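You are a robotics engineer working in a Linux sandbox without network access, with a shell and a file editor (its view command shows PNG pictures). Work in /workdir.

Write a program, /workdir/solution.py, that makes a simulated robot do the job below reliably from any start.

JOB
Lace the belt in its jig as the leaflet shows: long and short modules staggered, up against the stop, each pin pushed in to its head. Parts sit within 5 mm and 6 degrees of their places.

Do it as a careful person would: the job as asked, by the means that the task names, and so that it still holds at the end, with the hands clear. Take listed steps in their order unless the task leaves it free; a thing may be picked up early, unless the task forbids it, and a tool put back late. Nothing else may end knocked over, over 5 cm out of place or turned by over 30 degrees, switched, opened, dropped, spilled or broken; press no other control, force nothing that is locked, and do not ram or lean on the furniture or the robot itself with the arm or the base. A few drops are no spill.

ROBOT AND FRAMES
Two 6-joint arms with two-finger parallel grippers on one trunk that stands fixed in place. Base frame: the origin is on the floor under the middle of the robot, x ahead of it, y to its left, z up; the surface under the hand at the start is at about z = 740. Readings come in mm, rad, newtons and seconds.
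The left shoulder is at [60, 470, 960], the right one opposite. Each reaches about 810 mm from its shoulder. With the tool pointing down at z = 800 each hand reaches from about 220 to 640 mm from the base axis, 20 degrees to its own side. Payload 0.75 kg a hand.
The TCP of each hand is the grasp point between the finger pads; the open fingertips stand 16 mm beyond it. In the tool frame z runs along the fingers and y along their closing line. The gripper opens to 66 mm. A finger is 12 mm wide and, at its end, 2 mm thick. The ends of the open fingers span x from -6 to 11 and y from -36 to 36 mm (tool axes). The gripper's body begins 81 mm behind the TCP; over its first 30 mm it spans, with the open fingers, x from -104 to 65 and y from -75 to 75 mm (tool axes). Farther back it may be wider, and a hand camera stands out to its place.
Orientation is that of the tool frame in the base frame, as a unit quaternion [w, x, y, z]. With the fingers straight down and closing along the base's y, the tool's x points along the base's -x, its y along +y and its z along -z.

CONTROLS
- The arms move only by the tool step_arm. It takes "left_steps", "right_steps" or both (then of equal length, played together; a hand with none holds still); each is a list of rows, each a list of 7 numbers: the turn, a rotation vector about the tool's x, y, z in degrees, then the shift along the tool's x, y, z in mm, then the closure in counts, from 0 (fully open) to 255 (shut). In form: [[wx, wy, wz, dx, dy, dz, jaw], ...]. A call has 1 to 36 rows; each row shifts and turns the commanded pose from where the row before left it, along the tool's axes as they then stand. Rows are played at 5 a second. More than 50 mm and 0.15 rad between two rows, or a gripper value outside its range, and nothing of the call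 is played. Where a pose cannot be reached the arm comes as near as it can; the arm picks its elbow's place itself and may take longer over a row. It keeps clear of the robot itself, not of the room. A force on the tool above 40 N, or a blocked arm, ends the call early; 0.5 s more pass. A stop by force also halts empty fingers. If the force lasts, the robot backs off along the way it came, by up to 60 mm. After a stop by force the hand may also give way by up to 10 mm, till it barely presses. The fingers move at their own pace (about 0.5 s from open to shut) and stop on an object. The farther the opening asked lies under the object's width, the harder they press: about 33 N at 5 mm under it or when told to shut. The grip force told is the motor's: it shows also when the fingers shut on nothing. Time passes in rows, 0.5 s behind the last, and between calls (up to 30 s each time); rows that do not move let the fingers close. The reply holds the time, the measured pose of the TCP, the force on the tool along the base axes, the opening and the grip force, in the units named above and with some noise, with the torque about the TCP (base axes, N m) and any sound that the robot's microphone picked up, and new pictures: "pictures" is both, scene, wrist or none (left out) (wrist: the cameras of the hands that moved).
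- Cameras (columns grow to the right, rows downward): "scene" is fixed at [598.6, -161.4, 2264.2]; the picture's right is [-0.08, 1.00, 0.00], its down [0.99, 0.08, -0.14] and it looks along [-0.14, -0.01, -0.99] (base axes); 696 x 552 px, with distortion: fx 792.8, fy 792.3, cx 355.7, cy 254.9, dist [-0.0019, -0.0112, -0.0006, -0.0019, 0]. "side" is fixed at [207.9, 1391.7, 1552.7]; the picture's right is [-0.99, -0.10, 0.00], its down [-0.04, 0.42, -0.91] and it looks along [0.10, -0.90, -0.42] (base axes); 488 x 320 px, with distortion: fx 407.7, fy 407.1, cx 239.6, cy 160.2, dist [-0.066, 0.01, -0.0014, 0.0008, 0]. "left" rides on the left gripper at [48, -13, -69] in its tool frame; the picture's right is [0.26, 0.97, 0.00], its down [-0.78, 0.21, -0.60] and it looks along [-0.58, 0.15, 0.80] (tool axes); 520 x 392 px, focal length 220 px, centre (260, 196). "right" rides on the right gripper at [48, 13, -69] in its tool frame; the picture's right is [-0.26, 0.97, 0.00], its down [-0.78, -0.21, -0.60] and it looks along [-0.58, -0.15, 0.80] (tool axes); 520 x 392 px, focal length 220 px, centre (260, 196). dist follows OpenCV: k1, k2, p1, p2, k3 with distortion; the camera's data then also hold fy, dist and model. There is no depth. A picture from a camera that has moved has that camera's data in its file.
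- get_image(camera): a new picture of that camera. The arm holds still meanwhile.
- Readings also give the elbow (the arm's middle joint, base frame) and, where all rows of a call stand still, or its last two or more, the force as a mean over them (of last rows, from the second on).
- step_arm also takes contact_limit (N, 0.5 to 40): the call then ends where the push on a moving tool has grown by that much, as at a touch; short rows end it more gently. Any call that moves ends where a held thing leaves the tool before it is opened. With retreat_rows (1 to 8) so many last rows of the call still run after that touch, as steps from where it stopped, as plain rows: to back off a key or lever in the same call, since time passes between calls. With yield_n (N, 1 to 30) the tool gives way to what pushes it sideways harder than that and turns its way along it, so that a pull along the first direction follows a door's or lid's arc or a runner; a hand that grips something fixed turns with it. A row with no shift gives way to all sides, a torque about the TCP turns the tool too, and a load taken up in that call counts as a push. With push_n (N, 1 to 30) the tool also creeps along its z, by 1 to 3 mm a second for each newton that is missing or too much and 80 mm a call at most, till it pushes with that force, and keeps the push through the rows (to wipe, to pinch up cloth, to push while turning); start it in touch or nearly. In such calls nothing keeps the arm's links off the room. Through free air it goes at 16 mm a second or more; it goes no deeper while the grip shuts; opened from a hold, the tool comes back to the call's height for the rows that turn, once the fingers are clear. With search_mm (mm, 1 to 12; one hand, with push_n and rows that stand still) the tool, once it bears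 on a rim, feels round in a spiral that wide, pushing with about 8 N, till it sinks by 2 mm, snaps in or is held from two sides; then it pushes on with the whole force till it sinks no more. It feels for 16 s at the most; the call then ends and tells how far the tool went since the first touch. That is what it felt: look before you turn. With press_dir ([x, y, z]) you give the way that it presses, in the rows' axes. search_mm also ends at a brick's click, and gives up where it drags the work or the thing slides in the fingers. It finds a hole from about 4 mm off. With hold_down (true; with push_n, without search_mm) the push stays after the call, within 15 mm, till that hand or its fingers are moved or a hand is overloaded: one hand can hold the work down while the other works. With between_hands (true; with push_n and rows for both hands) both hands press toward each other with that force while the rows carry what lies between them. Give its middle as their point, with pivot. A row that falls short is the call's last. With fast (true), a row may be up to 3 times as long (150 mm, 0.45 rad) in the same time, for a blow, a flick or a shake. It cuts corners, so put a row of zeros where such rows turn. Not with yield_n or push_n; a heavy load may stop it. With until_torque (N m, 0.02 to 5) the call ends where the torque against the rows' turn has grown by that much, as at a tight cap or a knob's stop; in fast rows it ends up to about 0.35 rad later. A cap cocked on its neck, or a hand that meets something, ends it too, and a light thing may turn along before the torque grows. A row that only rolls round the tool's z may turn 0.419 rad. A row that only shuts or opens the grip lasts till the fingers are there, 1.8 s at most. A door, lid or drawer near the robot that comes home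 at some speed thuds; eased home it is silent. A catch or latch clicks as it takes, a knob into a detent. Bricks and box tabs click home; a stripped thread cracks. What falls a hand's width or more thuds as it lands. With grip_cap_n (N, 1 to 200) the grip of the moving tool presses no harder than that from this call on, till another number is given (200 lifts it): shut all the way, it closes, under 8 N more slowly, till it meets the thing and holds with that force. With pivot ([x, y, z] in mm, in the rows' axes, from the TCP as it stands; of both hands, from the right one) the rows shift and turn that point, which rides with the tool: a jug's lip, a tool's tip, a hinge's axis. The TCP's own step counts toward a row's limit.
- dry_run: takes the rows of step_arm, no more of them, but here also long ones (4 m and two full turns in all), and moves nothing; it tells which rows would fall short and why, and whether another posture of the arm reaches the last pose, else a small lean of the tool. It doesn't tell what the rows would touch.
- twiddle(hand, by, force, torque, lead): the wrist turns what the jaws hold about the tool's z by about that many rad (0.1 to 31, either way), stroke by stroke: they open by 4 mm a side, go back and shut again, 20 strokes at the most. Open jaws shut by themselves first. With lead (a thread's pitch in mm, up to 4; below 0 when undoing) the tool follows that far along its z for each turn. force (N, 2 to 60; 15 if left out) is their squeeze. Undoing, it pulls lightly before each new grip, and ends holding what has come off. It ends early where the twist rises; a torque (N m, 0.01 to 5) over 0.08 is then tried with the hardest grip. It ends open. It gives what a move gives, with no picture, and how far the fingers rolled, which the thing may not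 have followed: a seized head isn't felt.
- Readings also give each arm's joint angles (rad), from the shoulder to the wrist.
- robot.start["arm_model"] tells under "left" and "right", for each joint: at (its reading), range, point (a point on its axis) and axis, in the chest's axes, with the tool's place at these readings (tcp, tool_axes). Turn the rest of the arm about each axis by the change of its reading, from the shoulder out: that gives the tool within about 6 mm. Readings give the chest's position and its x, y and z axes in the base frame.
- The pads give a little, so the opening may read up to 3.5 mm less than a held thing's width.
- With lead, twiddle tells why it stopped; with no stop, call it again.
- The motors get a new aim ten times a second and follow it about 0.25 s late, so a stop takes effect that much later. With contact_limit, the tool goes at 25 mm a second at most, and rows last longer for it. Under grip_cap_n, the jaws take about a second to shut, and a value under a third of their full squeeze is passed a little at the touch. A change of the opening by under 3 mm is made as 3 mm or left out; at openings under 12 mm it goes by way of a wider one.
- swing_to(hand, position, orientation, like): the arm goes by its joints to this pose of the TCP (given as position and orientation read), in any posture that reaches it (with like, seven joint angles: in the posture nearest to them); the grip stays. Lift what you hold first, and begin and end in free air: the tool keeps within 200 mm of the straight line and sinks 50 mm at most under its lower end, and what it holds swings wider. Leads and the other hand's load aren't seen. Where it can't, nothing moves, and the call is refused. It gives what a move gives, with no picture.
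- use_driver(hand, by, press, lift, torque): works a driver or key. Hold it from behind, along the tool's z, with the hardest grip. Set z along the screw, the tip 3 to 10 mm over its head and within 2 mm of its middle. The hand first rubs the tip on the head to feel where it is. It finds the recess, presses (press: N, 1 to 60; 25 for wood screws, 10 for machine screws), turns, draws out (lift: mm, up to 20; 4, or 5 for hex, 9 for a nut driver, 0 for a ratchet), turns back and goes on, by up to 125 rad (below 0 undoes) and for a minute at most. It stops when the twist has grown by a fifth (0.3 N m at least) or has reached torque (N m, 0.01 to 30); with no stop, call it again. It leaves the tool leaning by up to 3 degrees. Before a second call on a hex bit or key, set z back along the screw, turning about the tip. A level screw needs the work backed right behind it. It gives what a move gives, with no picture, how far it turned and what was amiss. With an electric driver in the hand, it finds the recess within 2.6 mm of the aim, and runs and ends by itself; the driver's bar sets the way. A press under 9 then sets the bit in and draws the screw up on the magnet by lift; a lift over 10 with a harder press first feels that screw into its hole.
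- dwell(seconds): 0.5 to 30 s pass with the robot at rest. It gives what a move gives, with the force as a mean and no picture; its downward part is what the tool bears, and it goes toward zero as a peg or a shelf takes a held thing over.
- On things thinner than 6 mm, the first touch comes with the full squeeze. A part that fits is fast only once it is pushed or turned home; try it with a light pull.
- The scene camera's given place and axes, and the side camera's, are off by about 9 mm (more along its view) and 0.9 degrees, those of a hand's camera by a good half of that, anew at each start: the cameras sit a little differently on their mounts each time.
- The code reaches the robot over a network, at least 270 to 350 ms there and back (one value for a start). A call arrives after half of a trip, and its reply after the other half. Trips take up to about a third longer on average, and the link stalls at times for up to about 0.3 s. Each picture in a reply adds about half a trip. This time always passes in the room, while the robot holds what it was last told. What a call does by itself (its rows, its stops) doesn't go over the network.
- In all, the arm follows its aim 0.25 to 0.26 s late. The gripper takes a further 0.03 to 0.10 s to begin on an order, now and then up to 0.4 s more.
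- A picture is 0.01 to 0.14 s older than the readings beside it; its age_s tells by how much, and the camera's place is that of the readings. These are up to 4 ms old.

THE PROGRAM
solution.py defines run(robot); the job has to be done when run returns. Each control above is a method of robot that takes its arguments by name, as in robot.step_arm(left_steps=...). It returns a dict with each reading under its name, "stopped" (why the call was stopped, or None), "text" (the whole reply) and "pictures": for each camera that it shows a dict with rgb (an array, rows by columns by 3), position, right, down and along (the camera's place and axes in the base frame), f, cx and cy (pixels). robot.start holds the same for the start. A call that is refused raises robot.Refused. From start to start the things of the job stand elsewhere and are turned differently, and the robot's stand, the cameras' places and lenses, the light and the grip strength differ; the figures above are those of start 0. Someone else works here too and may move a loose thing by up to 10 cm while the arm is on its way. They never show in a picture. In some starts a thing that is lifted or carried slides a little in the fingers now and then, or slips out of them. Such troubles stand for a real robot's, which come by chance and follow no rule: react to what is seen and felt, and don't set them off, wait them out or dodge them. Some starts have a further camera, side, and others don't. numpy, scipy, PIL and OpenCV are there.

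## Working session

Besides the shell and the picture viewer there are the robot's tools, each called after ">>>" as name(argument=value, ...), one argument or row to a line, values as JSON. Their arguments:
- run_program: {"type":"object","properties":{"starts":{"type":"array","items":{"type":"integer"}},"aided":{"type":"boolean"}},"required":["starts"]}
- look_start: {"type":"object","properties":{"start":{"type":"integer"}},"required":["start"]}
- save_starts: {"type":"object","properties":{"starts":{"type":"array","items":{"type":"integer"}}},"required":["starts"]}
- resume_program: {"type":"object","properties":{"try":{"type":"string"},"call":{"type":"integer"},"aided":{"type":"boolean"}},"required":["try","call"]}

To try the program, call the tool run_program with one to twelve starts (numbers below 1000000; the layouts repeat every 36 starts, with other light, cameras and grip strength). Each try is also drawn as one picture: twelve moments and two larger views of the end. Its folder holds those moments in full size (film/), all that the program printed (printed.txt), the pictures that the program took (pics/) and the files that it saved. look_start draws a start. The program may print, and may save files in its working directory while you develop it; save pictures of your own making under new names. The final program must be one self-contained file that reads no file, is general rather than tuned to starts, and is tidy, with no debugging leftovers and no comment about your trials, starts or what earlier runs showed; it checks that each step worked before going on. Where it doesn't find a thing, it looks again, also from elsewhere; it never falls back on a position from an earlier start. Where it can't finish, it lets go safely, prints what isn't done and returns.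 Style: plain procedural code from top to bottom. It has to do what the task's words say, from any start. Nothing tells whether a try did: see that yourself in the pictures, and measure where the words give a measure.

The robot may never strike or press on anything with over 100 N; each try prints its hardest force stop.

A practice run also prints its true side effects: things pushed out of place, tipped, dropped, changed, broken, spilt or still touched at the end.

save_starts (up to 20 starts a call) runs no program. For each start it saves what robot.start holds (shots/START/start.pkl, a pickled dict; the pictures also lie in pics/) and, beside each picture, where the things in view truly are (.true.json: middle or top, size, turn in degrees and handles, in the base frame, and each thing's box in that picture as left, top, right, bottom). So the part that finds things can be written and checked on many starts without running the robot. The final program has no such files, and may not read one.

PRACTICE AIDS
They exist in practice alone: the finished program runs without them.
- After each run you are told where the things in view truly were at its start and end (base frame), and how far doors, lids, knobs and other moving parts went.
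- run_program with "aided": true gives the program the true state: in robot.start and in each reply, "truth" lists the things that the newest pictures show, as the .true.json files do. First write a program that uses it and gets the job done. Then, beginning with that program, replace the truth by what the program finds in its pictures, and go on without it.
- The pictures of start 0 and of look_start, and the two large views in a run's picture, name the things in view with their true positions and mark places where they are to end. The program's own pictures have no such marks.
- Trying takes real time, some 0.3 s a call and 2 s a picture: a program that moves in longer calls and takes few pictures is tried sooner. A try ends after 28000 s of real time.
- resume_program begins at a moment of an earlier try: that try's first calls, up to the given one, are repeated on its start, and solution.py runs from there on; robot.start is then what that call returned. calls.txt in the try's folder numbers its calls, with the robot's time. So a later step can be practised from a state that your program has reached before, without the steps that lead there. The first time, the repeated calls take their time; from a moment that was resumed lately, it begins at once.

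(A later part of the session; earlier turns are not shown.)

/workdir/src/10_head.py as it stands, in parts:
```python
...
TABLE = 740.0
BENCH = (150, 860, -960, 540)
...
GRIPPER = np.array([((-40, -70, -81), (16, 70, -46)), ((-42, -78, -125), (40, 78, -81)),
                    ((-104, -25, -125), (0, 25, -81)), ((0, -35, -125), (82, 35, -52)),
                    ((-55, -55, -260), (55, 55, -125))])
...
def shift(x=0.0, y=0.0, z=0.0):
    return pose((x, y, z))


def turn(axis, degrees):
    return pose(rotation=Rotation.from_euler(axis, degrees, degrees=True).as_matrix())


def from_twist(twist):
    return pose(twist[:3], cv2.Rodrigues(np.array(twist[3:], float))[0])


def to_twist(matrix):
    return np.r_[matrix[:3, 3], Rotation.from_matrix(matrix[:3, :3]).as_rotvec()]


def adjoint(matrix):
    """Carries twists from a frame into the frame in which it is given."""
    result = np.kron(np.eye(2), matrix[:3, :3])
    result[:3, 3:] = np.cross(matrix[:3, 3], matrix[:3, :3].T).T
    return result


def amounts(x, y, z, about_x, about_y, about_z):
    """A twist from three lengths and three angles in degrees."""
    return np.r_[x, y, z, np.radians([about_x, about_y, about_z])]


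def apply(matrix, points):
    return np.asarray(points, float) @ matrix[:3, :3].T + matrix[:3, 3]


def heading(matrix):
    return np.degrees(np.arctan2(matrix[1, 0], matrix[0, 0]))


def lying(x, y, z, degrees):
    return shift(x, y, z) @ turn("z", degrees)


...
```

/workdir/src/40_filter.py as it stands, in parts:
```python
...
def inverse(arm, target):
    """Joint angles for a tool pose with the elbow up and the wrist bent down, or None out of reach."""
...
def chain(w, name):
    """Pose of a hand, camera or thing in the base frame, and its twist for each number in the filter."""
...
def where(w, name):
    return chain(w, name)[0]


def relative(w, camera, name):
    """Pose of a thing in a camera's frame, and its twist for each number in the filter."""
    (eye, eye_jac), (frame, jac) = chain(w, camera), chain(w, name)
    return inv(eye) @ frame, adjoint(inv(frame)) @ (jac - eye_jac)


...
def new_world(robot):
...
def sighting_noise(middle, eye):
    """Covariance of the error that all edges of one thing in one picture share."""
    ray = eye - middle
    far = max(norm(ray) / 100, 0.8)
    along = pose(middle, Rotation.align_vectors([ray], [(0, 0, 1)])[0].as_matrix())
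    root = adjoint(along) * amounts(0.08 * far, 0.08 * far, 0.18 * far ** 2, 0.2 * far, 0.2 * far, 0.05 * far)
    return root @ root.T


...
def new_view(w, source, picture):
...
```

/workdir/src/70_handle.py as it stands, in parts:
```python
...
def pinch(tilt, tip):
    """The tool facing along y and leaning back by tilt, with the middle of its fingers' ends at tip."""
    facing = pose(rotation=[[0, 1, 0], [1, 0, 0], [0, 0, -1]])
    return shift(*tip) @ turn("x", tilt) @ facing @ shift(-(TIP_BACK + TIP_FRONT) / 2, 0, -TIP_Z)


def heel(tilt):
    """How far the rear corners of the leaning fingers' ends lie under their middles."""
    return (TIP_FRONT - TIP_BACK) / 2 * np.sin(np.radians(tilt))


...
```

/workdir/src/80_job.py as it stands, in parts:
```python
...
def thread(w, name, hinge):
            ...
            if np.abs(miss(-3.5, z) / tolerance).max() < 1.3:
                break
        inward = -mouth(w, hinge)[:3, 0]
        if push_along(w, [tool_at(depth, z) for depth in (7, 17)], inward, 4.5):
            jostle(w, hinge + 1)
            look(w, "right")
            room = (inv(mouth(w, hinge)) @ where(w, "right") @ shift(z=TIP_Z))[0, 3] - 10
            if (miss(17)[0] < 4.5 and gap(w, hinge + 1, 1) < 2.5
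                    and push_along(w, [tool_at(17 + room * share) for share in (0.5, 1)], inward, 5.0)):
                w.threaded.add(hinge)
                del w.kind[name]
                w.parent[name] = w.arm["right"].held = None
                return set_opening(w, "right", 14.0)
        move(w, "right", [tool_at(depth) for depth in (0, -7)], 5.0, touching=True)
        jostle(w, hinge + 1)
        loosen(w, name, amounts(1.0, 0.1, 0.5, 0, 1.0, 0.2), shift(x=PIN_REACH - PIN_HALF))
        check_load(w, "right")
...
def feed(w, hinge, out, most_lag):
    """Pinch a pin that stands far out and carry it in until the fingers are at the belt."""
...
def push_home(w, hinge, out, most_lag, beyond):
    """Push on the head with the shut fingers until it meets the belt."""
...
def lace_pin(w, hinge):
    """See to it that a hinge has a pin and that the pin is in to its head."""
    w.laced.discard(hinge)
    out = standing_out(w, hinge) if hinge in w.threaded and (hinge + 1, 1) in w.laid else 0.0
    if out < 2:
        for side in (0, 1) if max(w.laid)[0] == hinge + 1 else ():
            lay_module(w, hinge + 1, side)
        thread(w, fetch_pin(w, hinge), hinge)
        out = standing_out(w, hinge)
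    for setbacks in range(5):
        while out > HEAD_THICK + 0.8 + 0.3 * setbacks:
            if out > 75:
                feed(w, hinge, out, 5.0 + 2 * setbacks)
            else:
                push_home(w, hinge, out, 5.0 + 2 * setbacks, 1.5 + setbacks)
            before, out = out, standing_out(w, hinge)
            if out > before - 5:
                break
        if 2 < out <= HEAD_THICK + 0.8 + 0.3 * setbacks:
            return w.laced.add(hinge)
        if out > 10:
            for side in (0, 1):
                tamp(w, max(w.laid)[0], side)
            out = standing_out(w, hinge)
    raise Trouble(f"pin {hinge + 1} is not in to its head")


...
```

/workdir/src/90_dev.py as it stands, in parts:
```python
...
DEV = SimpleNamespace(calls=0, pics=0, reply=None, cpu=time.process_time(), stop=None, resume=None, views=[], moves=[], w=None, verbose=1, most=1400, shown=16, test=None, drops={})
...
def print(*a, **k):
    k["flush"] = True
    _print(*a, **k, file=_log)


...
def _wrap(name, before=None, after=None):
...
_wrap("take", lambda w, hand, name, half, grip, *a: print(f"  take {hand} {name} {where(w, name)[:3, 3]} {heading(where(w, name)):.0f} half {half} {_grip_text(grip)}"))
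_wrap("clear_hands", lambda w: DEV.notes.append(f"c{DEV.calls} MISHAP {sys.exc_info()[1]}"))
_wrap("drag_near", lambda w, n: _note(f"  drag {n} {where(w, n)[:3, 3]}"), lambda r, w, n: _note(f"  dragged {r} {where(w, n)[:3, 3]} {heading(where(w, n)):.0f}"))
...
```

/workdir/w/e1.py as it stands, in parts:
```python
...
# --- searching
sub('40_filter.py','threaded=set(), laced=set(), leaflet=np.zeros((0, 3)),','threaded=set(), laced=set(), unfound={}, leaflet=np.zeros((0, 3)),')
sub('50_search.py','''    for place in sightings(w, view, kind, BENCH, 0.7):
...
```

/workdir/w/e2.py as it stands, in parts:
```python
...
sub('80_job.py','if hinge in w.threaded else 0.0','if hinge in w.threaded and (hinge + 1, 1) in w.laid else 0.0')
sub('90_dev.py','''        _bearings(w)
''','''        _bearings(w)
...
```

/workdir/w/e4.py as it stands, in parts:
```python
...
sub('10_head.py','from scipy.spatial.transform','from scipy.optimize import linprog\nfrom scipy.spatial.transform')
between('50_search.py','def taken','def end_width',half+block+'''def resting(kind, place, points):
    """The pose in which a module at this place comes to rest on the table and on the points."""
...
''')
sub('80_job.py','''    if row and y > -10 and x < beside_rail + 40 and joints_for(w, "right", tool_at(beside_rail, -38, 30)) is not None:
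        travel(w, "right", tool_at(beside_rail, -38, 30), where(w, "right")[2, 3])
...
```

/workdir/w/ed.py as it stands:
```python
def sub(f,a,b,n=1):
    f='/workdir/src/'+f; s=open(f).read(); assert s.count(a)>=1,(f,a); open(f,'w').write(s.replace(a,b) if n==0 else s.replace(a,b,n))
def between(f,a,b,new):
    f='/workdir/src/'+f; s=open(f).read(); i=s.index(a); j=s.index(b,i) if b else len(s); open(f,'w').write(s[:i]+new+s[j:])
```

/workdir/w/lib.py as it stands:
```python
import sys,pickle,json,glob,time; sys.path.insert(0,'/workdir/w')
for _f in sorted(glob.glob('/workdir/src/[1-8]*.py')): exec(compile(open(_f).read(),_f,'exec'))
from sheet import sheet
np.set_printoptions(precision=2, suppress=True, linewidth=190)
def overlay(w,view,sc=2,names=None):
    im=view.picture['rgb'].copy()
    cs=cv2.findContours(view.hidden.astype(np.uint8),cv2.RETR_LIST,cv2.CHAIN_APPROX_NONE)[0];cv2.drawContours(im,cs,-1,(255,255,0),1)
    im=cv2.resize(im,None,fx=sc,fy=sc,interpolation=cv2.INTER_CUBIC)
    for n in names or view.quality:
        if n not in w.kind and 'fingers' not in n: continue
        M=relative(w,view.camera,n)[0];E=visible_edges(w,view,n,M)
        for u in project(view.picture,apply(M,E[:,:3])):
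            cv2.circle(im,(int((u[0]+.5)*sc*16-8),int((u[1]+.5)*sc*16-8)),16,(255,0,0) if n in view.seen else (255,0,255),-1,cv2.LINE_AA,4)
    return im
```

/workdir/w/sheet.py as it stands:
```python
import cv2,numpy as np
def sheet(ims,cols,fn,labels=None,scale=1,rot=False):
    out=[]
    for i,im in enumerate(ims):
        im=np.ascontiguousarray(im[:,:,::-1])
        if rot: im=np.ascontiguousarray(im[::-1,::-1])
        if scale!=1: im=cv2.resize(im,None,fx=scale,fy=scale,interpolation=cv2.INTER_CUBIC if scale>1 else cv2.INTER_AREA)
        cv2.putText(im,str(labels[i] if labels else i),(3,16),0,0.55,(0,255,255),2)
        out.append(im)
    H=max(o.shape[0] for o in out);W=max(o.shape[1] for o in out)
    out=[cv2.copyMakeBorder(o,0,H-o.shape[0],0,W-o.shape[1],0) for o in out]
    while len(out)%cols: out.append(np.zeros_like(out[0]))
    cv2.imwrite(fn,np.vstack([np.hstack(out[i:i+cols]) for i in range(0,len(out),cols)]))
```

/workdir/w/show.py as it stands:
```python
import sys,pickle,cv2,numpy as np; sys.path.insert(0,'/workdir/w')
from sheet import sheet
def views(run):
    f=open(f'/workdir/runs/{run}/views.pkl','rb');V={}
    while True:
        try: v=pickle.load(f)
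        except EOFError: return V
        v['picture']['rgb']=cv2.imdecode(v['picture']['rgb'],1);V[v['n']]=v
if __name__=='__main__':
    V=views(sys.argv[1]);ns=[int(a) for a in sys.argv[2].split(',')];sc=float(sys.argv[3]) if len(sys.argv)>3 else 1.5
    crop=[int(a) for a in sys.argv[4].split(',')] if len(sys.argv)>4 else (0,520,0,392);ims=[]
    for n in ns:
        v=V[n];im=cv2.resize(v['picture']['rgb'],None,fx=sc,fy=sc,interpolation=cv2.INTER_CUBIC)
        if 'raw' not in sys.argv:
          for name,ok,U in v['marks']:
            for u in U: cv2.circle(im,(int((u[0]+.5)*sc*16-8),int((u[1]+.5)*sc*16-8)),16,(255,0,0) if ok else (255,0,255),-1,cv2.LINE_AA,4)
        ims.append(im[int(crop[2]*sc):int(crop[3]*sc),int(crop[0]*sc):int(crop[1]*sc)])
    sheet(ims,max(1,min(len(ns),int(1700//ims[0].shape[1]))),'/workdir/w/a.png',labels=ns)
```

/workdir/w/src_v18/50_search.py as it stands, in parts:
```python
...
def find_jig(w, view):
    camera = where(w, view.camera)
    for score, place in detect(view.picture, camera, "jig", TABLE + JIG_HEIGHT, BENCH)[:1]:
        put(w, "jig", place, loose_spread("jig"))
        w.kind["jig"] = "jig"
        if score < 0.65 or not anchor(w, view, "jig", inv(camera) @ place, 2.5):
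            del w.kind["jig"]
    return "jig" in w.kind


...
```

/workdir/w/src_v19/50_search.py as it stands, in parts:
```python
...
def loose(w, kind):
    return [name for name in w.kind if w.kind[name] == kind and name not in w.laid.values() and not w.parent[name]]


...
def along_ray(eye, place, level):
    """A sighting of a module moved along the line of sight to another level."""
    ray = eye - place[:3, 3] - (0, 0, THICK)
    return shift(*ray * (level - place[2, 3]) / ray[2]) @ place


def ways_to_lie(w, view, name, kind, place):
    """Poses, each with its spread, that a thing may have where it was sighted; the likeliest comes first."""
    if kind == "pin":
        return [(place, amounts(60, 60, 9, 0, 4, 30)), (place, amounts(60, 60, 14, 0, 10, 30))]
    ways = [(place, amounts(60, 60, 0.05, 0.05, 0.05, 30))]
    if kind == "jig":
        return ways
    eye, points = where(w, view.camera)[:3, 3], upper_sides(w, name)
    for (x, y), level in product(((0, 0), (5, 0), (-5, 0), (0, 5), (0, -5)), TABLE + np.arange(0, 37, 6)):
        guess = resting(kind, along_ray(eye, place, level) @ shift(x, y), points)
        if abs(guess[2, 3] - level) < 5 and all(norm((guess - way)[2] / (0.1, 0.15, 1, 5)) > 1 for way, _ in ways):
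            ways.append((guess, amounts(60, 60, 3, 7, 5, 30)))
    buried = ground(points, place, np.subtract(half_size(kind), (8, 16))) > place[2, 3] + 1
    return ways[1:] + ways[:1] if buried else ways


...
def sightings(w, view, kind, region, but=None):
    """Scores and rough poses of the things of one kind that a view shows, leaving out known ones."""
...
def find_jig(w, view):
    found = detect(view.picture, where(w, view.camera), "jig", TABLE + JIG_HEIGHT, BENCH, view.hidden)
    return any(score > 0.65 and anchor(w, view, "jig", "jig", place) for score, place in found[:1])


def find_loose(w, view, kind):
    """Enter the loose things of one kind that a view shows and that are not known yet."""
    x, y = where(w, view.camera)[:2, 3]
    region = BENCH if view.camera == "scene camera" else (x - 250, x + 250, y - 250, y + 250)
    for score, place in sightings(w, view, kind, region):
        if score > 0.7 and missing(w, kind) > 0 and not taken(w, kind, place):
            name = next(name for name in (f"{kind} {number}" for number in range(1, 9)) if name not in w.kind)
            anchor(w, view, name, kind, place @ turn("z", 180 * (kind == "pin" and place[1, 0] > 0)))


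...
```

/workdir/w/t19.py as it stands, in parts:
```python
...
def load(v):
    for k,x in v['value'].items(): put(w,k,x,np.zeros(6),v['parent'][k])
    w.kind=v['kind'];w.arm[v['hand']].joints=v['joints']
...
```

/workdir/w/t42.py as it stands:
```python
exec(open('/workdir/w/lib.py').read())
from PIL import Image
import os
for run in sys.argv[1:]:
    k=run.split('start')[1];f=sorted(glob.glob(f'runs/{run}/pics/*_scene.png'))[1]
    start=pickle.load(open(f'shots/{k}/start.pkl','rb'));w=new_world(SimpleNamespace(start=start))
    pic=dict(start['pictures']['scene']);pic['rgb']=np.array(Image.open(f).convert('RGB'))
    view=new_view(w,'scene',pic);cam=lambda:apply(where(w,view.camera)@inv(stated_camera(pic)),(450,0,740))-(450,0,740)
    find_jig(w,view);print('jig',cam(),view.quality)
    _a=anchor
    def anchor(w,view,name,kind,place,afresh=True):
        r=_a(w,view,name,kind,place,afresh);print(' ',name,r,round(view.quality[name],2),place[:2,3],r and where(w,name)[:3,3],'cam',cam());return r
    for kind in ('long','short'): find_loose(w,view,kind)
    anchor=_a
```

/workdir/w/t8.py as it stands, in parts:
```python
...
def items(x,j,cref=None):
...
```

```bash
cd /workdir; cat > w/t43.py <<'E'
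# scene-only estimates against truth, normalised by the filter's own spread
exec(open('/workdir/w/lib.py').read())
import os
out=[]
for k in eval(sys.argv[1]):
    start=pickle.load(open(f'shots/{k}/start.pkl','rb'));w=new_world(SimpleNamespace(start=start))
    T=json.load(open(glob.glob(f'shots/{k}/**/*scene.true.json',recursive=True)[0]));T=T if isinstance(T,list) else T['things']
    view=new_view(w,'scene',start['pictures']['scene'])
    if not find_jig(w,view): continue
    for kind in ('long','short'): find_loose(w,view,kind)
    P=np.array([t['centre'][:2] for t in T if 'module' in t['name']]);N=loose(w,'long')+loose(w,'short')
    if len(N)<3: continue
    E=np.array([where(w,n)[:2,3] for n in N]);best=None
    for e in (E[:,None]-P[None]).reshape(-1,2):
        d=norm(E[:,None]-e-P[None],axis=2).min(1)
        if best is None or np.minimum(d,15).sum()<best[0]: best=(np.minimum(d,15).sum(),e,d)
    J=chain(w,N[0])[1];A=adjoint(shift(*-where(w,N[0])[:3,3]))@J;sd=np.sqrt(np.diag(A@w.cov@A.T))[:2]
    out.append((*best[1],*sd,(best[2]>12).sum(),len(N),np.mean([view.quality[n] for n in N])))
o=np.array(out);print(len(o),'rms',np.sqrt((o[:,:2]**2).mean(0)),'max',np.abs(o[:,:2]).max(0),'sd',o[:,2:4].mean(0),'outliers',o[:,4].sum(),'of',o[:,5].sum(),'q',o[:,6].mean())
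E
python w/t43.py 'range(0,36)' & 
sleep 8; cd w; python - <<'E'
from ed import *
sub('40_filter.py','''    root = adjoint(along) * amounts(0.08 * far, 0.08 * far, 0.18 * far ** 2, 0.2 * far, 0.2 * far, 0.05 * far)
''','''    slant = np.hypot(0.2 * far, 0.06 * far ** 2)
    root = adjoint(along) * amounts(0.08 * far, 0.08 * far, 0.18 * far ** 2, slant, slant, 0.05 * far)
''')
between('50_search.py','''    x, y = where(w, view.camera)[:2, 3]
    region = BENCH''','''        if score > 0.7 and missing''','''    camera = where(w, view.camera)
    x, y = camera[:2, 3]
    region = BENCH if view.camera == "scene camera" else (x - 250, x + 250, y - 250, y + 250)
    for score, place in sightings(w, view, kind, region):
        moved = where(w, view.camera) @ inv(camera) @ place
        place = along_ray(where(w, view.camera)[:3, 3], lying(*moved[:3, 3], heading(moved)), place[2, 3])
''')
E
cd ..; python w/t43.py 'range(0,36)'; wait
```

```text
8 rms [19.5  20.99] max [38.02 46.94] sd [13.17 12.51] outliers 0.0 of 68.0 q 0.954668601490352
9 rms [22.46 18.67] max [34.47 34.37] sd [12.64 12.29] outliers 3.0 of 71.0 q 0.9362885853742063
```

```bash
cd /workdir; sed -i 's/amounts(60, 60,/amounts(900, 900,/g' src/50_search.py; grep -n "900, 900" src/*.py; python w/t43.py 'range(0,36)' & python w/t42.py 028_start10; wait
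```

```text
src/50_search.py:59:        return [(place, amounts(900, 900, 9, 0, 4, 30)), (place, amounts(900, 900, 14, 0, 10, 30))]
src/50_search.py:60:    ways = [(place, amounts(900, 900, 0.05, 0.05, 0.05, 30))]
src/50_search.py:67:            ways.append((guess, amounts(900, 900, 3, 7, 5, 30)))
jig [2.41 0.42 1.12] {'jig': np.float64(0.9895470383275261)}
  long 1 True 0.99 [286. 268.] [280.74 273.31 740.  ] cam [-1.98  5.86  3.94]
  long 2 True 0.99 [358.11 135.77] [358.38 134.04 740.  ] cam [-2.04  4.82  4.12]
  long 3 True 1.0 [556.7  289.25] [558.79 288.44 740.  ] cam [-0.22  4.23  4.67]
  long 4 True 1.0 [269.59  19.71] [271.29  16.03 740.  ] cam [1.91 1.48 5.34]
  long 5 True 1.0 [594.96 -25.14] [594.63 -24.   740.  ] cam [1.01 3.11 4.24]
  short 1 True 0.91 [458. 124.] [459.46 123.18 740.  ] cam [2.24 2.8  4.36]
  short 2 True 0.9 [439.26  -4.31] [440.36  -1.78 740.  ] cam [2.53 4.48 4.14]
  short 3 True 1.0 [469.52 277.42] [469.95 277.13 740.  ] cam [2.5  3.78 3.85]
  short 4 True 0.91 [567.39 182.69] [565.44 183.15 740.  ] cam [1.51 3.19 4.33]
  short 5 True 0.9 [254.48 152.04] [249.74 155.31 740.  ] cam [-1.5   6.07  4.37]
8 rms [22.55 23.29] max [39.78 47.12] sd [17.63 16.4 ] outliers 0.0 of 68.0 q 0.9519712073077518
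```

```bash
cd /workdir/w; python - <<'E'
from ed import *
between('40_filter.py','''    before, change = dict(w.value), np.zeros(len(w.cov))''','''def take_readings''','''    before, change, carry = dict(w.value), np.zeros(len(w.cov)), np.eye(len(w.cov))
    for _ in range(3):
        place, jac = relative(w, camera, name)
        jac = jac @ carry
        miss = to_twist(inv(seen.place) @ place) - jac @ change
        gain = w.cov @ jac.T @ inv(np.eye(6) + seen.information @ (jac @ w.cov @ jac.T + noise))
        change = gain @ (seen.pull - seen.information @ miss)
        for key, value in before.items():
            index = w.index[key]
            if value.ndim == 1:
                w.value[key] = value + change[index]
            else:
                step = from_twist(change[index])
                w.value[key], carry[index, index] = value @ step, adjoint(inv(step))
    cov = carry @ (w.cov - gain @ seen.information @ jac @ w.cov) @ carry.T
    w.cov = (cov + cov.T) / 2


''')
E
cd ..; time python w/t43.py 'range(0,36)' & python w/t42.py 028_start10 | tail -4; wait; python - <<'E'
exec(open('/workdir/w/lib.py').read())
m=lying(1,2,3,4);t=time.time()
for i in range(1000): adjoint(inv(m))
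print((time.time()-t),'ms per adjoint')
E
```

```text
  short 2 True 1.0 [466.52 277.08] [467.12 276.9  740.  ] cam [-0.74  3.37  4.85]
  short 3 True 0.91 [456.79 124.53] [457.39 123.11 740.  ] cam [-0.07  2.62  5.15]
  short 4 True 0.91 [563.55 181.82] [563.64 182.69 740.  ] cam [-0.08  2.59  5.11]
  short 5 True 0.95 [251.48 151.71] [246.9  151.94 740.  ] cam [-4.04  2.56  5.21]
8 rms [27.59 16.95] max [53.23 32.92] sd [19.56 18.38] outliers 0.0 of 68.0 q 0.9537162841317847
0.03804588317871094 ms per adjoint
real	3m55.004s
user	3m56.184s
sys	0m1.599s
```

```bash
cd /workdir; cat > w/t44.py <<'E'
exec(open('/workdir/w/lib.py').read())
from PIL import Image
run=sys.argv[1];k=run.split('start')[1];f=sorted(glob.glob(f'runs/{run}/pics/*_scene.png'))[1]
start=pickle.load(open(f'shots/{k}/start.pkl','rb'));w=new_world(SimpleNamespace(start=start))
pic=dict(start['pictures']['scene']);pic['rgb']=np.array(Image.open(f).convert('RGB'))
view=new_view(w,'scene',pic)
_u=update
def update(w,c,n,seen,noise):
    _u(w,c,n,seen,noise);i=w.index['scene camera'];s=np.sqrt(np.diag(w.cov)[i]);print(n,s[:3],np.degrees(s[3:]))
find_jig(w,view);find_loose(w,view,'long')
E
python w/t44.py 028_start10
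```

```text
jig [10. 10. 15.] [1. 1. 1.]
jig [10.    9.97  8.33] [0.95 0.98 1.  ]
long 1 [10.    9.97  8.32] [0.95 0.98 1.  ]
long 1 [10.    9.97  6.93] [0.93 0.95 1.  ]
long 2 [10.    9.97  6.93] [0.93 0.95 1.  ]
long 2 [10.    9.97  5.78] [0.9  0.91 1.  ]
long 3 [10.    9.97  5.78] [0.9  0.91 1.  ]
long 3 [10.    9.97  5.54] [0.89 0.9  1.  ]
long 4 [10.    9.97  5.54] [0.89 0.9  1.  ]
long 4 [10.    9.97  5.2 ] [0.84 0.79 0.99]
long 5 [10.    9.97  5.2 ] [0.84 0.79 0.99]
long 5 [10.    9.97  4.96] [0.78 0.75 0.99]
```

```bash
cd /workdir/w; python - <<'E'
from ed import *
between('50_search.py','''    information = np.diag([doubt ** -2''','''        w.value, w.cov, w.kind = dict(w.value), w.cov.copy(), {**w.kind''','''    for guess, spread in ways_to_lie(w, view, name, kind, place):
        from_camera = inv(where(w, view.camera)) @ guess
        ray = np.r_[inv(from_camera)[:3, 3], 0, 0, 0] / norm(from_camera[:3, 3])
        information = np.diag(np.r_[1, 1, 1, 0, 0, (doubt / np.radians(2.5)) ** 2]) - np.outer(ray, ray)
        sighting = SimpleNamespace(place=from_camera, information=information / doubt ** 2, pull=np.zeros(6))
''')
E
cd ..; python w/t44.py 028_start10 | tail -3;  python w/t42.py 028_start10; python w/t43.py '[k for k in range(36)][:18]' & python w/t43.py '[k for k in range(36)][18:]'; wait
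```

```text
long 4 [10.    9.97  8.1 ] [0.88 0.9  1.  ]
long 5 [10.    9.97  8.1 ] [0.88 0.9  0.99]
long 5 [10.    9.97  7.83] [0.87 0.88 0.99]
jig [2.38 0.8  4.68] {'jig': np.float64(0.9895470383275261)}
  long 1 True 0.99 [362. 130.] [363.3  129.11 740.  ] cam [3.02 0.02 4.73]
  long 2 True 0.99 [286.63 269.17] [282.76 267.65 740.  ] cam [-0.07 -0.5   6.65]
  long 3 True 1.0 [558.   285.01] [561.4  283.08 740.  ] cam [ 1.92 -1.92  7.91]
  long 4 True 1.0 [271.73  13.19] [272.16  11.83 740.  ] cam [ 2.35 -2.7   8.8 ]
  long 5 True 1.0 [597.49 -29.78] [597.39 -30.3  740.  ] cam [ 2.29 -2.91  8.17]
  short 1 True 0.91 [460. 118.] [461.18 117.17 740.  ] cam [ 3.26 -3.51  8.59]
  short 2 True 0.9 [441.07 -10.63] [443.47 -10.38 740.  ] cam [ 3.95 -3.1  11.06]
  short 3 True 1.0 [472.37 270.42] [473.34 271.77 740.  ] cam [ 4.42 -2.48 10.91]
  short 4 True 0.91 [571.17 178.83] [570.69 178.51 740.  ] cam [ 4.52 -2.59 11.86]
  short 5 True 0.95 [256.39 146.64] [252.17 147.49 740.  ] cam [ 0.41 -2.41 11.83]
4 rms [ 4.66 12.43] max [ 8.29 19.15] sd [23.23 23.32] outliers 0.0 of 33.0 q 0.9621878287935469
5 rms [23.14 18.79] max [36.89 37.09] sd [21.6  21.53] outliers 0.0 of 42.0 q 0.9521779344331607
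```

```bash
cd /workdir; cat > w/p13.py <<'E'
import sys,pickle,re; import numpy as np
np.set_printoptions(precision=1,suppress=True,linewidth=200)
for run in sys.argv[1:]:
    M=pickle.load(open(f'runs/{run}/moves.pkl','rb'));P=open(f'runs/{run}/printed.txt').read()
    for c in re.findall(r'c(\d+) LAG',P):
        for m in M:
            if int(c)-1<=m[0]<=int(c): print(run,m[0],'miss',(m[4]-m[3][-1])*1e3,'F',m[8])
E
python w/p13.py 028_start6 028_start11; grep -n "feed\|out \|LAG" runs/028_start6/log.txt | sed -n 12,32p | cut -c1-80 | tr '\n' ';'
```

```text
028_start6 171 miss [-9.7 -3.4  2.5 -1.4  2.5  1.8] F [-0.3, -0.2, -0.2]
028_start6 172 miss [-20.2  -1.7  -2.8  -5.3   4.9  -1.4] F [-1.2, -4.2, 5.1]
028_start6 285 miss [-10.5   2.9  -3.5  -4.1   2.4  -3.2] F [-1.1, -1.5, 0.4]
028_start6 295 miss [-11.5  -0.1   2.3   3.3   3.   -0.1] F [-0.9, -0.4, 2.3]
028_start6 296 miss [-14.2  -1.2   2.   -0.    1.2  -0.6] F [-1.0, -1.6, 1.9]
028_start6 308 miss [-3.6 -3.   3.3  1.6 -1.7 -2.6] F [0.4, 0.3, 0.8]
028_start6 309 miss [-15.9  -5.    6.8   2.8  -1.5  -9.2] F [-1.1, -2.6, 1.9]
028_start6 457 miss [-12.6  -1.9  -2.6  -7.2   0.6   3.8] F [0.2, -2.8, 1.2]
028_start11 202 miss [-10.1   0.1  -0.7  -0.4   2.6  -4. ] F [0.2, -1.4, 1.0]
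028_start11 203 miss [-19.   -0.3  -0.4  -7.9   5.1  -3.2] F [-2.1, -2.3, 2.1]
028_start11 400 miss [-5.6  0.5 -2.  -2.   4.  -5.4] F [0.2, -0.1, 0.5]
028_start11 401 miss [-29.4  -1.    6.2  -3.2   1.3  -9.6] F [-3.4, -4.7, 1.1]
028_start11 410 miss [-14.1  -0.5  -2.8  -6.5   6.6   0.6] F [-1.8, -1.5, -0.1]
028_start11 420 miss [-8.1  2.  -6.  -7.2  6.7  0.3] F [-1.6, -1.5, 3.4]
028_start11 421 miss [-32.5  -1.8   4.5  -9.6   7.6  -2.9] F [-2.7, -5.6, 4.8]
028_start11 743 miss [-6.1 -0.  -1.4 -3.   3.1  0.7] F [-1.8, -1.5, 1.8]
028_start11 744 miss [-28.7  -1.5   0.4 -13.8   7.6  -3.3] F [-4.6, -6.6, 4.5]
140:  out 1 4.0;198:  out 2 104.8;199:  LAG 52.5 to go;201:  out 2 100.4;209:  out 2 100.2;210:  LAG 43.7 to go;212:  out 2 88.8;214:  out 2 47.6;216:  out 2 3.8;275:  out 3 105.0;276:  LAG 51.5 to go;278:  out 3 98.6;280:  out 3 45.2;282:  out 3 4.0;286:  out 0 3.8;290:  out 1 4.4;294:  out 2 4.2;298:  out 3 4.0;
```

```bash
cd /workdir/w; python - <<'E'
from ed import *
sub('80_job.py','feed(w, hinge, out, 5.0 + 2 * setbacks)','feed(w, hinge, out, 9.0 + 3 * setbacks)')
sub('80_job.py','push_home(w, hinge, out, 5.0 + 2 * setbacks, 1.5 + setbacks)','push_home(w, hinge, out, 9.0 + 3 * setbacks, 1.5 + setbacks)')
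sub('80_job.py','for share in (0.5, 1)], inward, 5.0)):','for share in (0.5, 1)], inward, 8.0)):')
sub('90_dev.py','''_wrap("clear_hands", lambda w: DEV.notes.append(f"c{DEV.calls} MISHAP {sys.exc_info()[1]}"))''','''_wrap("clear_hands", lambda w: DEV.notes.append(f"c{DEV.calls} MISHAP " + (f"SLIP {[a.held for a in w.arm.values()]} z {[round(where(w, a.held)[2, 3]) for a in w.arm.values() if a.held]}" if "held thing left" in str(sys.exc_info()[1]) else str(sys.exc_info()[1]))))''')
E
cd ..; for r in runs/02[48]*/log.txt; do grep -B2 -A4 "Mishap.*held thing left" $r | grep "take\|spot" | cut -c1-70 | tr '\n' ';'; echo; done; ./build.sh 'DEV.shown=10'
```

```text
  take right long 5 [483.6 -38.2 740. ] 1 half 0 tip [  6.2 -21.3   3.;

  take right long 5 [ 264.2   19.8  740. ] 88 half 0 tip [  6.2 -21.3 ;

  look 43 c146 r check_load/take long 1 in jig [-176.2 -190.8   26.1  ;  take right long 1 [414.4 -57.3 740. ] -76 half 0 tip [-1.8 -0.   2.5;  spot long 1 True [386.1 -33.8 740.   -0.    0.  -79.2];

  look 23 c82 r check_load/take short 4 in jig [-233.4 -217.9   26.   ;  take right short 4 [ 399.    26.4  740. ] -69 half 0 tip [  6.2 -21.;  spot short 4 True [343.4  18.6 740.    0.   -0.  -83.1];  look 83 c321 r check_load/take short 3 in jig [-147.1 -123.3   27.  ;  take right short 3 [ 426.2 -133.2  740. ] -89 half 0 tip [-14.3  -0.;  spot short 3 True [374.8 -99.1 740.    0.    0.  -79.6];


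  take right short 1 [513.6 -32.6 740. ] -101 half 0 tip [  6.2 -21.2 ;
1957 solution.py
```

>>> run_program(
  starts=[110,13,15,16,17,18],
  aided=true,
)

```text
start 110: the program ran to its end; ended at 2485 s after 999 calls; force stops 1, the hardest at 42 N; side effects: none; picture: runs/029_start110/film.png
truly, at the start (base frame, mm): long belt module middle [267.0, 236.0, 747.0], turned -80.0 degrees; short belt module middle [277.0, 133.0, 747.0], turned -85.0 degrees; long belt module middle [244.0, 11.0, 747.0], turned -93.0 degrees; short belt module middle [376.0, 274.0, 747.0], turned 104.0 degrees; hinge pin middle [335.0, -368.0, 759.0], turned -128.0 degrees; long belt module middle [386.0, 82.0, 747.0], turned -86.0 degrees; short belt module middle [335.0, -42.0, 747.0], turned -44.0 degrees; hinge pin middle [365.0, -392.0, 759.0], turned -128.0 degrees; long belt module middle [573.0, 253.0, 747.0], turned 114.0 degrees; short belt module middle [460.0, 23.0, 747.0], turned -98.0 degrees; hinge pin middle [395.0, -415.0, 759.0], turned -128.0 degrees; long belt module middle [547.0, -1.0, 747.0], turned -107.0 degrees; short belt module middle [634.0, 132.0, 747.0], turned -88.0 degrees; hinge pin middle [425.0, -439.0, 759.0], turned -128.0 degrees
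truly, at the end (base frame, mm): long belt module middle [391.0, -199.0, 765.0], turned -90.0 degrees; short belt module middle [466.0, -124.0, 765.0], turned -90.0 degrees; long belt module middle [504.0, -149.0, 765.0], turned 90.0 degrees; short belt module middle [429.0, -224.0, 765.0], turned 90.0 degrees; hinge pin middle [373.0, -176.0, 764.0], turned -90.0 degrees; long belt module middle [466.0, -199.0, 765.0], turned -90.0 degrees; short belt module middle [504.0, -224.0, 765.0], turned 90.0 degrees; hinge pin middle [410.0, -177.0, 764.0], turned -90.0 degrees; long belt module middle [354.0, -149.0, 765.0], turned 90.0 degrees; short belt module middle [354.0, -224.0, 765.0], turned -90.0 degrees; hinge pin middle [448.0, -177.0, 764.0], turned -90.0 degrees; long belt module middle [429.0, -149.0, 765.0], turned 90.0 degrees; short belt module middle [391.0, -125.0, 765.0], turned -90.0 degrees; hinge pin middle [485.0, -177.0, 764.0], turned -90.0 degrees; pin rest middle [418.0, -332.0, 750.0], turned -114.0 degrees
NOTES
  c74 MISHAP short 2 lies otherwise than expected
  c92 MISHAP SLIP [None, 'short 2'] z [783]
  c98 MISHAP short 2 lies otherwise than expected
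  c412 LAG 30.1 to go
  c584 LAG 35.7 to go
  c784 LAG 33.6 to go
  c792 LAG 33.2 to go
  c796 tamp (4, 0) [-0.3  0.2  0.4 -0.1  0.1  0.4]
  c804 tamp (4, 1) [ 0.   0.2  0.1 -0.1  0.2  0.4]
  c821 LAG 32.2 to go
  24
OUTS {0: [106.8, 54.0, 3.8, 4.2], 1: [108.4, 82.4, 44.8, 3.8, 4.4], 2: [108.0, 88.8, 43.0, 4.0, 4.6], 3: [108.8, 57.6, 34.4, 34.0, 34.0, 25.4, 15.4, 15.0, 14.8, 14.6, 14.6, 14.4, 14.6, 14.8, 14.6, 14.6, 4.6, 4.6]}
END calls 999 pics 230 real 1517s cpu 84s laid 10 laced 4 zero [-16.6   0.8  -4.8  21.8  -1.3 -18.7] [  2.1   2.1  -5.5  -3.8 -33.2 -58.1]

start 13: the program ran to its end; ended at 1731 s after 742 calls; force stops 0; side effects: none; picture: runs/029_start13/film.png
truly, at the start (base frame, mm): long belt module middle [293.0, 224.0, 747.0], turned -104.0 degrees; short belt module middle [258.0, 70.0, 747.0], turned -92.0 degrees; long belt module middle [251.0, -39.0, 747.0], turned -75.0 degrees; short belt module middle [408.0, 197.0, 747.0], turned -10.0 degrees; hinge pin middle [384.0, -573.0, 759.0], turned -50.0 degrees; long belt module middle [363.0, 81.0, 747.0], turned -95.0 degrees; short belt module middle [444.0, -72.0, 747.0], turned -116.0 degrees; hinge pin middle [414.0, -549.0, 759.0], turned -50.0 degrees; long belt module middle [515.0, 250.0, 747.0], turned -141.0 degrees; short belt module middle [456.0, 30.0, 747.0], turned 150.0 degrees; hinge pin middle [443.0, -525.0, 759.0], turned -50.0 degrees; long belt module middle [600.0, -48.0, 747.0], turned 159.0 degrees; short belt module middle [601.0, 106.0, 747.0], turned -105.0 degrees; hinge pin middle [472.0, -501.0, 759.0], turned -50.0 degrees
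truly, at the end (base frame, mm): long belt module middle [391.0, -249.0, 765.0], turned -90.0 degrees; short belt module middle [466.0, -174.0, 765.0], turned -90.0 degrees; long belt module middle [504.0, -200.0, 765.0], turned 90.0 degrees; short belt module middle [391.0, -174.0, 765.0], turned -90.0 degrees; hinge pin middle [372.0, -226.0, 764.0], turned -90.0 degrees; long belt module middle [466.0, -249.0, 765.0], turned -90.0 degrees; short belt module middle [504.0, -274.0, 765.0], turned 90.0 degrees; hinge pin middle [410.0, -227.0, 764.0], turned -90.0 degrees; long belt module middle [353.0, -199.0, 765.0], turned 90.0 degrees; short belt module middle [429.0, -274.0, 765.0], turned 90.0 degrees; hinge pin middle [448.0, -227.0, 764.0], turned -90.0 degrees; long belt module middle [429.0, -199.0, 765.0], turned 90.0 degrees; short belt module middle [353.0, -274.0, 765.0], turned -89.0 degrees; hinge pin middle [485.0, -226.0, 764.0], turned -90.0 degrees; pin rest middle [427.0, -535.0, 750.0], turned -51.0 degrees; belt leaflet middle [764.0, -318.0, 873.0], turned -90.0 degrees
NOTES
  c187 LAG 21.1 to go
  c327 LAG 55.9 to go
  c332 tamp (2, 0) [-0.2  0.6  0.2 -0.1 -0.  -0. ]
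  c342 tamp (2, 1) [-0.2  0.2  0.1 -0.1  0.   0.3]
  c361 LAG 31.5 to go
  c372 LAG 30.5 to go
  6
OUTS {0: [107.0, 70.2, 3.8, 5.4, 3.8], 1: [107.6, 106.4, 106.2, 81.6, 70.8, 3.8, 4.0], 2: [104.2, 53.0, 3.8, 4.6], 3: [102.6, 47.6, 3.8, 4.0]}
END calls 742 pics 183 real 1113s cpu 72s laid 10 laced 4 zero [-4.4 -3.5  2.6 35.  40.5 11.8] [-26.6 -19.5  25.9  72.2  37.6  30.3]

start 15: the program ran to its end; ended at 1797 s after 755 calls; force stops 0; side effects: none; picture: runs/029_start15/film.png
truly, at the start (base frame, mm): long belt module middle [307.0, 261.0, 747.0], turned -83.0 degrees; short belt module middle [293.0, 139.0, 747.0], turned -99.0 degrees; long belt module middle [274.0, -4.0, 747.0], turned -82.0 degrees; short belt module middle [405.0, 285.0, 747.0], turned -99.0 degrees; hinge pin middle [342.0, -530.0, 759.0], turned -97.0 degrees; long belt module middle [381.0, 129.0, 747.0], turned -91.0 degrees; short belt module middle [456.0, -26.0, 747.0], turned -174.0 degrees; hinge pin middle [380.0, -535.0, 759.0], turned -97.0 degrees; long belt module middle [540.0, 250.0, 747.0], turned -166.0 degrees; short belt module middle [459.0, 144.0, 747.0], turned -65.0 degrees; hinge pin middle [418.0, -540.0, 759.0], turned -97.0 degrees; long belt module middle [578.0, 21.0, 747.0], turned 75.0 degrees; short belt module middle [578.0, 159.0, 747.0], turned -146.0 degrees; hinge pin middle [455.0, -545.0, 759.0], turned -97.0 degrees
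truly, at the end (base frame, mm): long belt module middle [391.0, -199.0, 765.0], turned -90.0 degrees; short belt module middle [466.0, -124.0, 765.0], turned -90.0 degrees; long belt module middle [504.0, -149.0, 765.0], turned 90.0 degrees; short belt module middle [354.0, -224.0, 765.0], turned -89.0 degrees; hinge pin middle [372.0, -176.0, 764.0], turned -89.0 degrees; long belt module middle [467.0, -199.0, 765.0], turned -90.0 degrees; short belt module middle [504.0, -224.0, 765.0], turned 90.0 degrees; hinge pin middle [410.0, -176.0, 764.0], turned -90.0 degrees; long belt module middle [353.0, -149.0, 765.0], turned 90.0 degrees; short belt module middle [429.0, -224.0, 765.0], turned -90.0 degrees; hinge pin middle [448.0, -178.0, 764.0], turned -90.0 degrees; long belt module middle [429.0, -150.0, 765.0], turned 90.0 degrees; short belt module middle [391.0, -124.0, 765.0], turned 90.0 degrees; hinge pin middle [485.0, -177.0, 764.0], turned -90.0 degrees; pin rest middle [402.0, -534.0, 750.0], turned -98.0 degrees; belt leaflet middle [734.0, -290.0, 873.0], turned -88.0 degrees
NOTES
  c31 MISHAP long 5 lies otherwise than expected
  c694 LAG 48.9 to go
  2
OUTS {0: [106.6, 53.4, 3.8, 3.8], 1: [103.0, 49.0, 3.4, 4.6], 2: [103.2, 50.0, 3.4, 4.8, 3.4], 3: [106.4, 98.8, 45.0, 3.4, 3.4]}
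END calls 755 pics 190 real 1174s cpu 90s laid 10 laced 4 zero [ 18.4   6.1  -3.6 -66.6  18.7  -2.3] [  9.8  -3.5   0.4  14.9 -13.4  18.5]

start 16: the program ran to its end; ended at 1637 s after 716 calls; force stops 0; side effects: none; picture: runs/029_start16/film.png
truly, at the start (base frame, mm): long belt module middle [280.0, 147.0, 747.0], turned -92.0 degrees; short belt module middle [265.0, 30.0, 747.0], turned -81.0 degrees; long belt module middle [261.0, -78.0, 747.0], turned -87.0 degrees; short belt module middle [358.0, 140.0, 747.0], turned -100.0 degrees; hinge pin middle [412.0, -630.0, 759.0], turned -103.0 degrees; long belt module middle [371.0, 33.0, 747.0], turned -100.0 degrees; short belt module middle [373.0, -123.0, 747.0], turned 150.0 degrees; hinge pin middle [449.0, -638.0, 759.0], turned -103.0 degrees; long belt module middle [478.0, 155.0, 747.0], turned 1.0 degrees; short belt module middle [498.0, 54.0, 747.0], turned -64.0 degrees; hinge pin middle [486.0, -647.0, 759.0], turned -103.0 degrees; long belt module middle [480.0, -96.0, 747.0], turned 101.0 degrees; short belt module middle [621.0, 69.0, 747.0], turned 27.0 degrees; hinge pin middle [523.0, -656.0, 759.0], turned -103.0 degrees
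truly, at the end (base frame, mm): long belt module middle [391.0, -299.0, 765.0], turned -90.0 degrees; short belt module middle [466.0, -224.0, 765.0], turned 90.0 degrees; long belt module middle [504.0, -250.0, 765.0], turned 90.0 degrees; short belt module middle [429.0, -324.0, 765.0], turned -90.0 degrees; hinge pin middle [410.0, -277.0, 764.0], turned -90.0 degrees; long belt module middle [429.0, -250.0, 765.0], turned -90.0 degrees; short belt module middle [504.0, -324.0, 765.0], turned -90.0 degrees; hinge pin middle [448.0, -277.0, 764.0], turned -90.0 degrees; long belt module middle [353.0, -249.0, 765.0], turned -90.0 degrees; short belt module middle [391.0, -224.0, 765.0], turned -90.0 degrees; hinge pin middle [485.0, -277.0, 764.0], turned -90.0 degrees; long belt module middle [466.0, -299.0, 765.0], turned 90.0 degrees; short belt module middle [353.0, -324.0, 765.0], turned -89.0 degrees; hinge pin middle [372.0, -276.0, 764.0], turned -90.0 degrees; pin rest middle [468.0, -639.0, 750.0], turned -103.0 degrees; belt leaflet middle [662.0, -268.0, 873.0], turned -92.0 degrees
NOTES
  c163 LAG 36.1 to go
  c177 LAG 16.2 to go
  c323 LAG 37.4 to go
  c334 LAG 20.7 to go
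  c667 LAG 32.6 to go
  5
OUTS {0: [106.8, 87.2, 56.8, 3.8, 3.4], 1: [103.8, 82.8, 58.8, 3.8, 4.2], 2: [107.8, 59.8, 3.8, 4.2], 3: [105.2, 81.8, 41.2, 3.8, 3.8]}
END calls 716 pics 171 real 1065s cpu 72s laid 10 laced 4 zero [  5.5   0.9  -2.4   9.3 -17.7  11.4] [-17.4  -5.8   5.4  31.4  11.9  -6.5]

start 17: the program ran to its end; ended at 1503 s after 594 calls; force stops 0; side effects: none; picture: runs/029_start17/film.png
truly, at the start (base frame, mm): long belt module middle [346.0, 143.0, 747.0], turned -112.0 degrees; short belt module middle [288.0, 44.0, 747.0], turned 82.0 degrees; long belt module middle [256.0, -89.0, 747.0], turned -105.0 degrees; short belt module middle [507.0, 238.0, 747.0], turned 168.0 degrees; hinge pin middle [409.0, -669.0, 759.0], turned -68.0 degrees; long belt module middle [384.0, 2.0, 747.0], turned -91.0 degrees; short belt module middle [375.0, -113.0, 747.0], turned -79.0 degrees; hinge pin middle [445.0, -654.0, 759.0], turned -68.0 degrees; long belt module middle [505.0, 110.0, 747.0], turned -86.0 degrees; short belt module middle [457.0, 15.0, 747.0], turned -86.0 degrees; hinge pin middle [480.0, -639.0, 759.0], turned -68.0 degrees; long belt module middle [479.0, -87.0, 747.0], turned 88.0 degrees; short belt module middle [607.0, -109.0, 747.0], turned 19.0 degrees; hinge pin middle [515.0, -625.0, 759.0], turned -68.0 degrees
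truly, at the end (base frame, mm): long belt module middle [391.0, -299.0, 765.0], turned -90.0 degrees; short belt module middle [467.0, -224.0, 765.0], turned -90.0 degrees; long belt module middle [504.0, -249.0, 765.0], turned 90.0 degrees; short belt module middle [392.0, -224.0, 765.0], turned 90.0 degrees; hinge pin middle [408.0, -668.0, 759.0], turned -67.0 degrees; long belt module middle [429.0, -249.0, 765.0], turned -90.0 degrees; short belt module middle [504.0, -324.0, 765.0], turned 90.0 degrees; hinge pin middle [410.0, -276.0, 764.0], turned -90.0 degrees; long belt module middle [354.0, -249.0, 765.0], turned -90.0 degrees; short belt module middle [429.0, -324.0, 765.0], turned -90.0 degrees; hinge pin middle [448.0, -277.0, 764.0], turned -90.0 degrees; long belt module middle [466.0, -299.0, 765.0], turned 90.0 degrees; short belt module middle [700.0, -87.0, 747.0], turned 20.0 degrees; hinge pin middle [485.0, -277.0, 764.0], turned -90.0 degrees; belt leaflet middle [774.0, -351.0, 873.0], turned -88.0 degrees
NOTES
  c163 LAG 40.3 to go
  c175 LAG 18.3 to go
  c285 LAG 33.6 to go
  c296 LAG 30.9 to go
  c322 MISHAP short 1 lies otherwise than expected
  c468 LAG 9.2 to go
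  c532 drag short 1 [703.4 -94.6 740. ]
  c532 dragged False [703.4 -94.6 740. ] -160
  c532 MISHAP no short module was found within reach
  c536 drag short 1 [698.9 -97.1 740. ]
  33
OUTS {0: [103.4, 87.0, 61.0, 3.8], 1: [106.6, 83.2, 70.8, 3.6], 2: [104.0, 59.4, 3.6]}
END calls 594 pics 142 real 1002s cpu 121s laid 9 laced 3 zero [ 11.4  -0.8   1.8 -64.8  -9.2 -54.2] [ 20.5  28.1 -48.2 -62.6  17.9 -27.9]

start 18: the program ran to its end; ended at 1794 s after 738 calls; force stops 0; side effects: none; picture: runs/029_start18/film.png
truly, at the start (base frame, mm): long belt module middle [303.0, 255.0, 747.0], turned -88.0 degrees; short belt module middle [254.0, 135.0, 747.0], turned -88.0 degrees; long belt module middle [297.0, 4.0, 747.0], turned -93.0 degrees; short belt module middle [440.0, 284.0, 747.0], turned 131.0 degrees; hinge pin middle [274.0, -507.0, 759.0], turned -85.0 degrees; long belt module middle [370.0, 136.0, 747.0], turned -83.0 degrees; short belt module middle [463.0, -21.0, 747.0], turned -90.0 degrees; hinge pin middle [311.0, -504.0, 759.0], turned -85.0 degrees; long belt module middle [579.0, 237.0, 747.0], turned -177.0 degrees; short belt module middle [471.0, 86.0, 747.0], turned -114.0 degrees; hinge pin middle [349.0, -501.0, 759.0], turned -85.0 degrees; long belt module middle [574.0, -2.0, 747.0], turned 65.0 degrees; short belt module middle [575.0, 152.0, 747.0], turned -48.0 degrees; hinge pin middle [387.0, -498.0, 759.0], turned -85.0 degrees
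truly, at the end (base frame, mm): long belt module middle [391.0, -199.0, 765.0], turned -90.0 degrees; short belt module middle [466.0, -124.0, 765.0], turned -90.0 degrees; long belt module middle [504.0, -149.0, 765.0], turned 90.0 degrees; short belt module middle [353.0, -224.0, 765.0], turned 90.0 degrees; hinge pin middle [372.0, -176.0, 764.0], turned -90.0 degrees; long belt module middle [467.0, -199.0, 765.0], turned -90.0 degrees; short belt module middle [504.0, -224.0, 765.0], turned -90.0 degrees; hinge pin middle [410.0, -177.0, 764.0], turned -90.0 degrees; long belt module middle [354.0, -149.0, 765.0], turned 90.0 degrees; short belt module middle [429.0, -224.0, 765.0], turned -90.0 degrees; hinge pin middle [448.0, -177.0, 764.0], turned -90.0 degrees; long belt module middle [429.0, -149.0, 765.0], turned -90.0 degrees; short belt module middle [391.0, -124.0, 765.0], turned -90.0 degrees; hinge pin middle [485.0, -177.0, 764.0], turned -90.0 degrees; pin rest middle [331.0, -500.0, 750.0], turned -85.0 degrees
NOTES
  c25 MISHAP long 4 lies otherwise than expected
  c326 tamp (2, 1) [ 0.7 -1.4  0.2 -0.1 -0.  -0.2]
  2
OUTS {0: [107.2, 51.6, 3.6, 4.4], 1: [105.8, 52.6, 3.2, 3.8], 2: [106.2, 58.4, 3.4, 4.6], 3: [104.8, 51.0, 3.4, 3.4]}
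END calls 738 pics 190 real 1132s cpu 76s laid 10 laced 4 zero [-1.9 -0.6 -0.4  7.6 11.6 23.3] [  1.8   4.   -5.3 -19.6  27.5  27.8]
```

```bash
cd /workdir; cat > w/t45.py <<'E'
exec(open('/workdir/w/lib.py').read())
start=pickle.load(open('shots/17/start.pkl','rb'));w=new_world(SimpleNamespace(start=start));arm=w.arm['right'];print(arm.limits.T)
for tilt in (32,38,42,46,50):
  for roll in (0,):
    best=None
    for r in range(640,820,2):
        tool=lying(*arm.shoulder[:2],754,30)@shift(x=r)@turn('z',-90)@pinch(tilt,(0,0,heel(tilt)))
        j=inverse(arm,tool)
        if j is None or j[2]<0.38 or j[1]>arm.limits[1,1] : break
        best=r,j,apply(tool,[c for b in GRIPPER for c in product(*b.T)])[:,2].reshape(5,-1).min(1)-TABLE,inverse(arm,shift(z=70)@tool)
    print(tilt,*best)
E
python w/t45.py; grep -n "out 3\|LAG\|!!\|Mishap" runs/029_start110/log.txt | tail -36 | cut -c1-60 | tr '\n' ';'; grep -n "standing_out" runs/029_start110/log.txt | sed -n '14,30p' | cut -c1-22 | tr '\n' ';'
```

```text
[[-3.05 -1.82  0.03 -3.05 -1.83 -3.05]
 [ 3.05  1.22  3.11  3.05  2.2   3.05]]
32 710 [0.52 1.22 0.58 0.   0.78 3.14] [ 47.02  75.65  42.79  73.31 106.07] [0.52 1.12 0.55 0.   0.91 3.14]
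38 724 [0.52 1.21 0.64 0.   0.62 3.14] [40.14 66.49 28.32 69.49 93.16] [0.52 1.09 0.64 0.   0.74 3.14]
42 734 [0.52 1.22 0.66 0.   0.53 3.14] [35.38 60.06 18.57 66.61 84.06] [0.52 1.09 0.67 0.   0.64 3.14]
46 740 [ 0.52  1.21  0.71 -0.    0.42  3.14] [30.53 53.4   8.8  63.47 74.61] [0.52 1.08 0.74 0.   0.52 3.14]
50 746 [ 0.52  1.21  0.74 -0.    0.31  3.14] [25.59 46.55 -0.94 60.08 64.88] [ 0.52  1.07  0.79 -0.    0.41  3.14]
33:Mishap: short 2 lies otherwise than expected.;39:  !! call 92 step_arm stopped: stopped in row 6 (right ha;40:Mishap: the right arm was stopped (stopped in row 6 (righ;44:Mishap: short 2 lies otherwise than expected.;165:  LAG 30.1 to go;230:  LAG 35.7 to go;296:  out 3 108.8;298:  out 3 57.6;299:  LAG 33.6 to go;301:  out 3 34.4;302:  LAG 33.2 to go;304:  out 3 34.0;312:  out 3 34.0;313:  LAG 32.2 to go;315:  out 3 25.4;316:  LAG 14.9 to go;318:  out 3 15.4;319:  LAG 14.9 to go;321:  out 3 15.0;329:  out 3 14.8;330:  !! call 873 step_arm stopped: stopped in row 9 (right ;331:Mishap: the right arm was stopped (stopped in row 9 (rig;334:  out 3 14.6;335:  LAG 19.1 to go;337:  out 3 14.6;345:  out 3 14.4;346:  LAG 19.3 to go;348:  out 3 14.6;356:  out 3 14.8;357:  LAG 19.2 to go;359:  out 3 14.6;367:  out 3 14.6;369:  out 3 4.6;385:  out 3 4.6;300:  look 190 c788 r ;303:  look 191 c796 r ;311:  look 196 c815 r ;314:  look 197 c825 r ;317:  look 198 c836 r ;320:  look 199 c846 r ;328:  look 204 c865 r ;333:  look 205 c878 r ;336:  look 206 c889 r ;344:  look 211 c908 r ;347:  look 212 c920 r ;355:  look 217 c939 r ;358:  look 218 c949 r ;366:  look 223 c968 r ;368:  look 224 c980 r ;372:  look 225 c983 r ;376:  look 226 c986 r ;
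```

```bash
cd /workdir; python w/show.py 029_start110 190,198,224 1.05 0,520,0,392 raw
```

```text
(no output)
```

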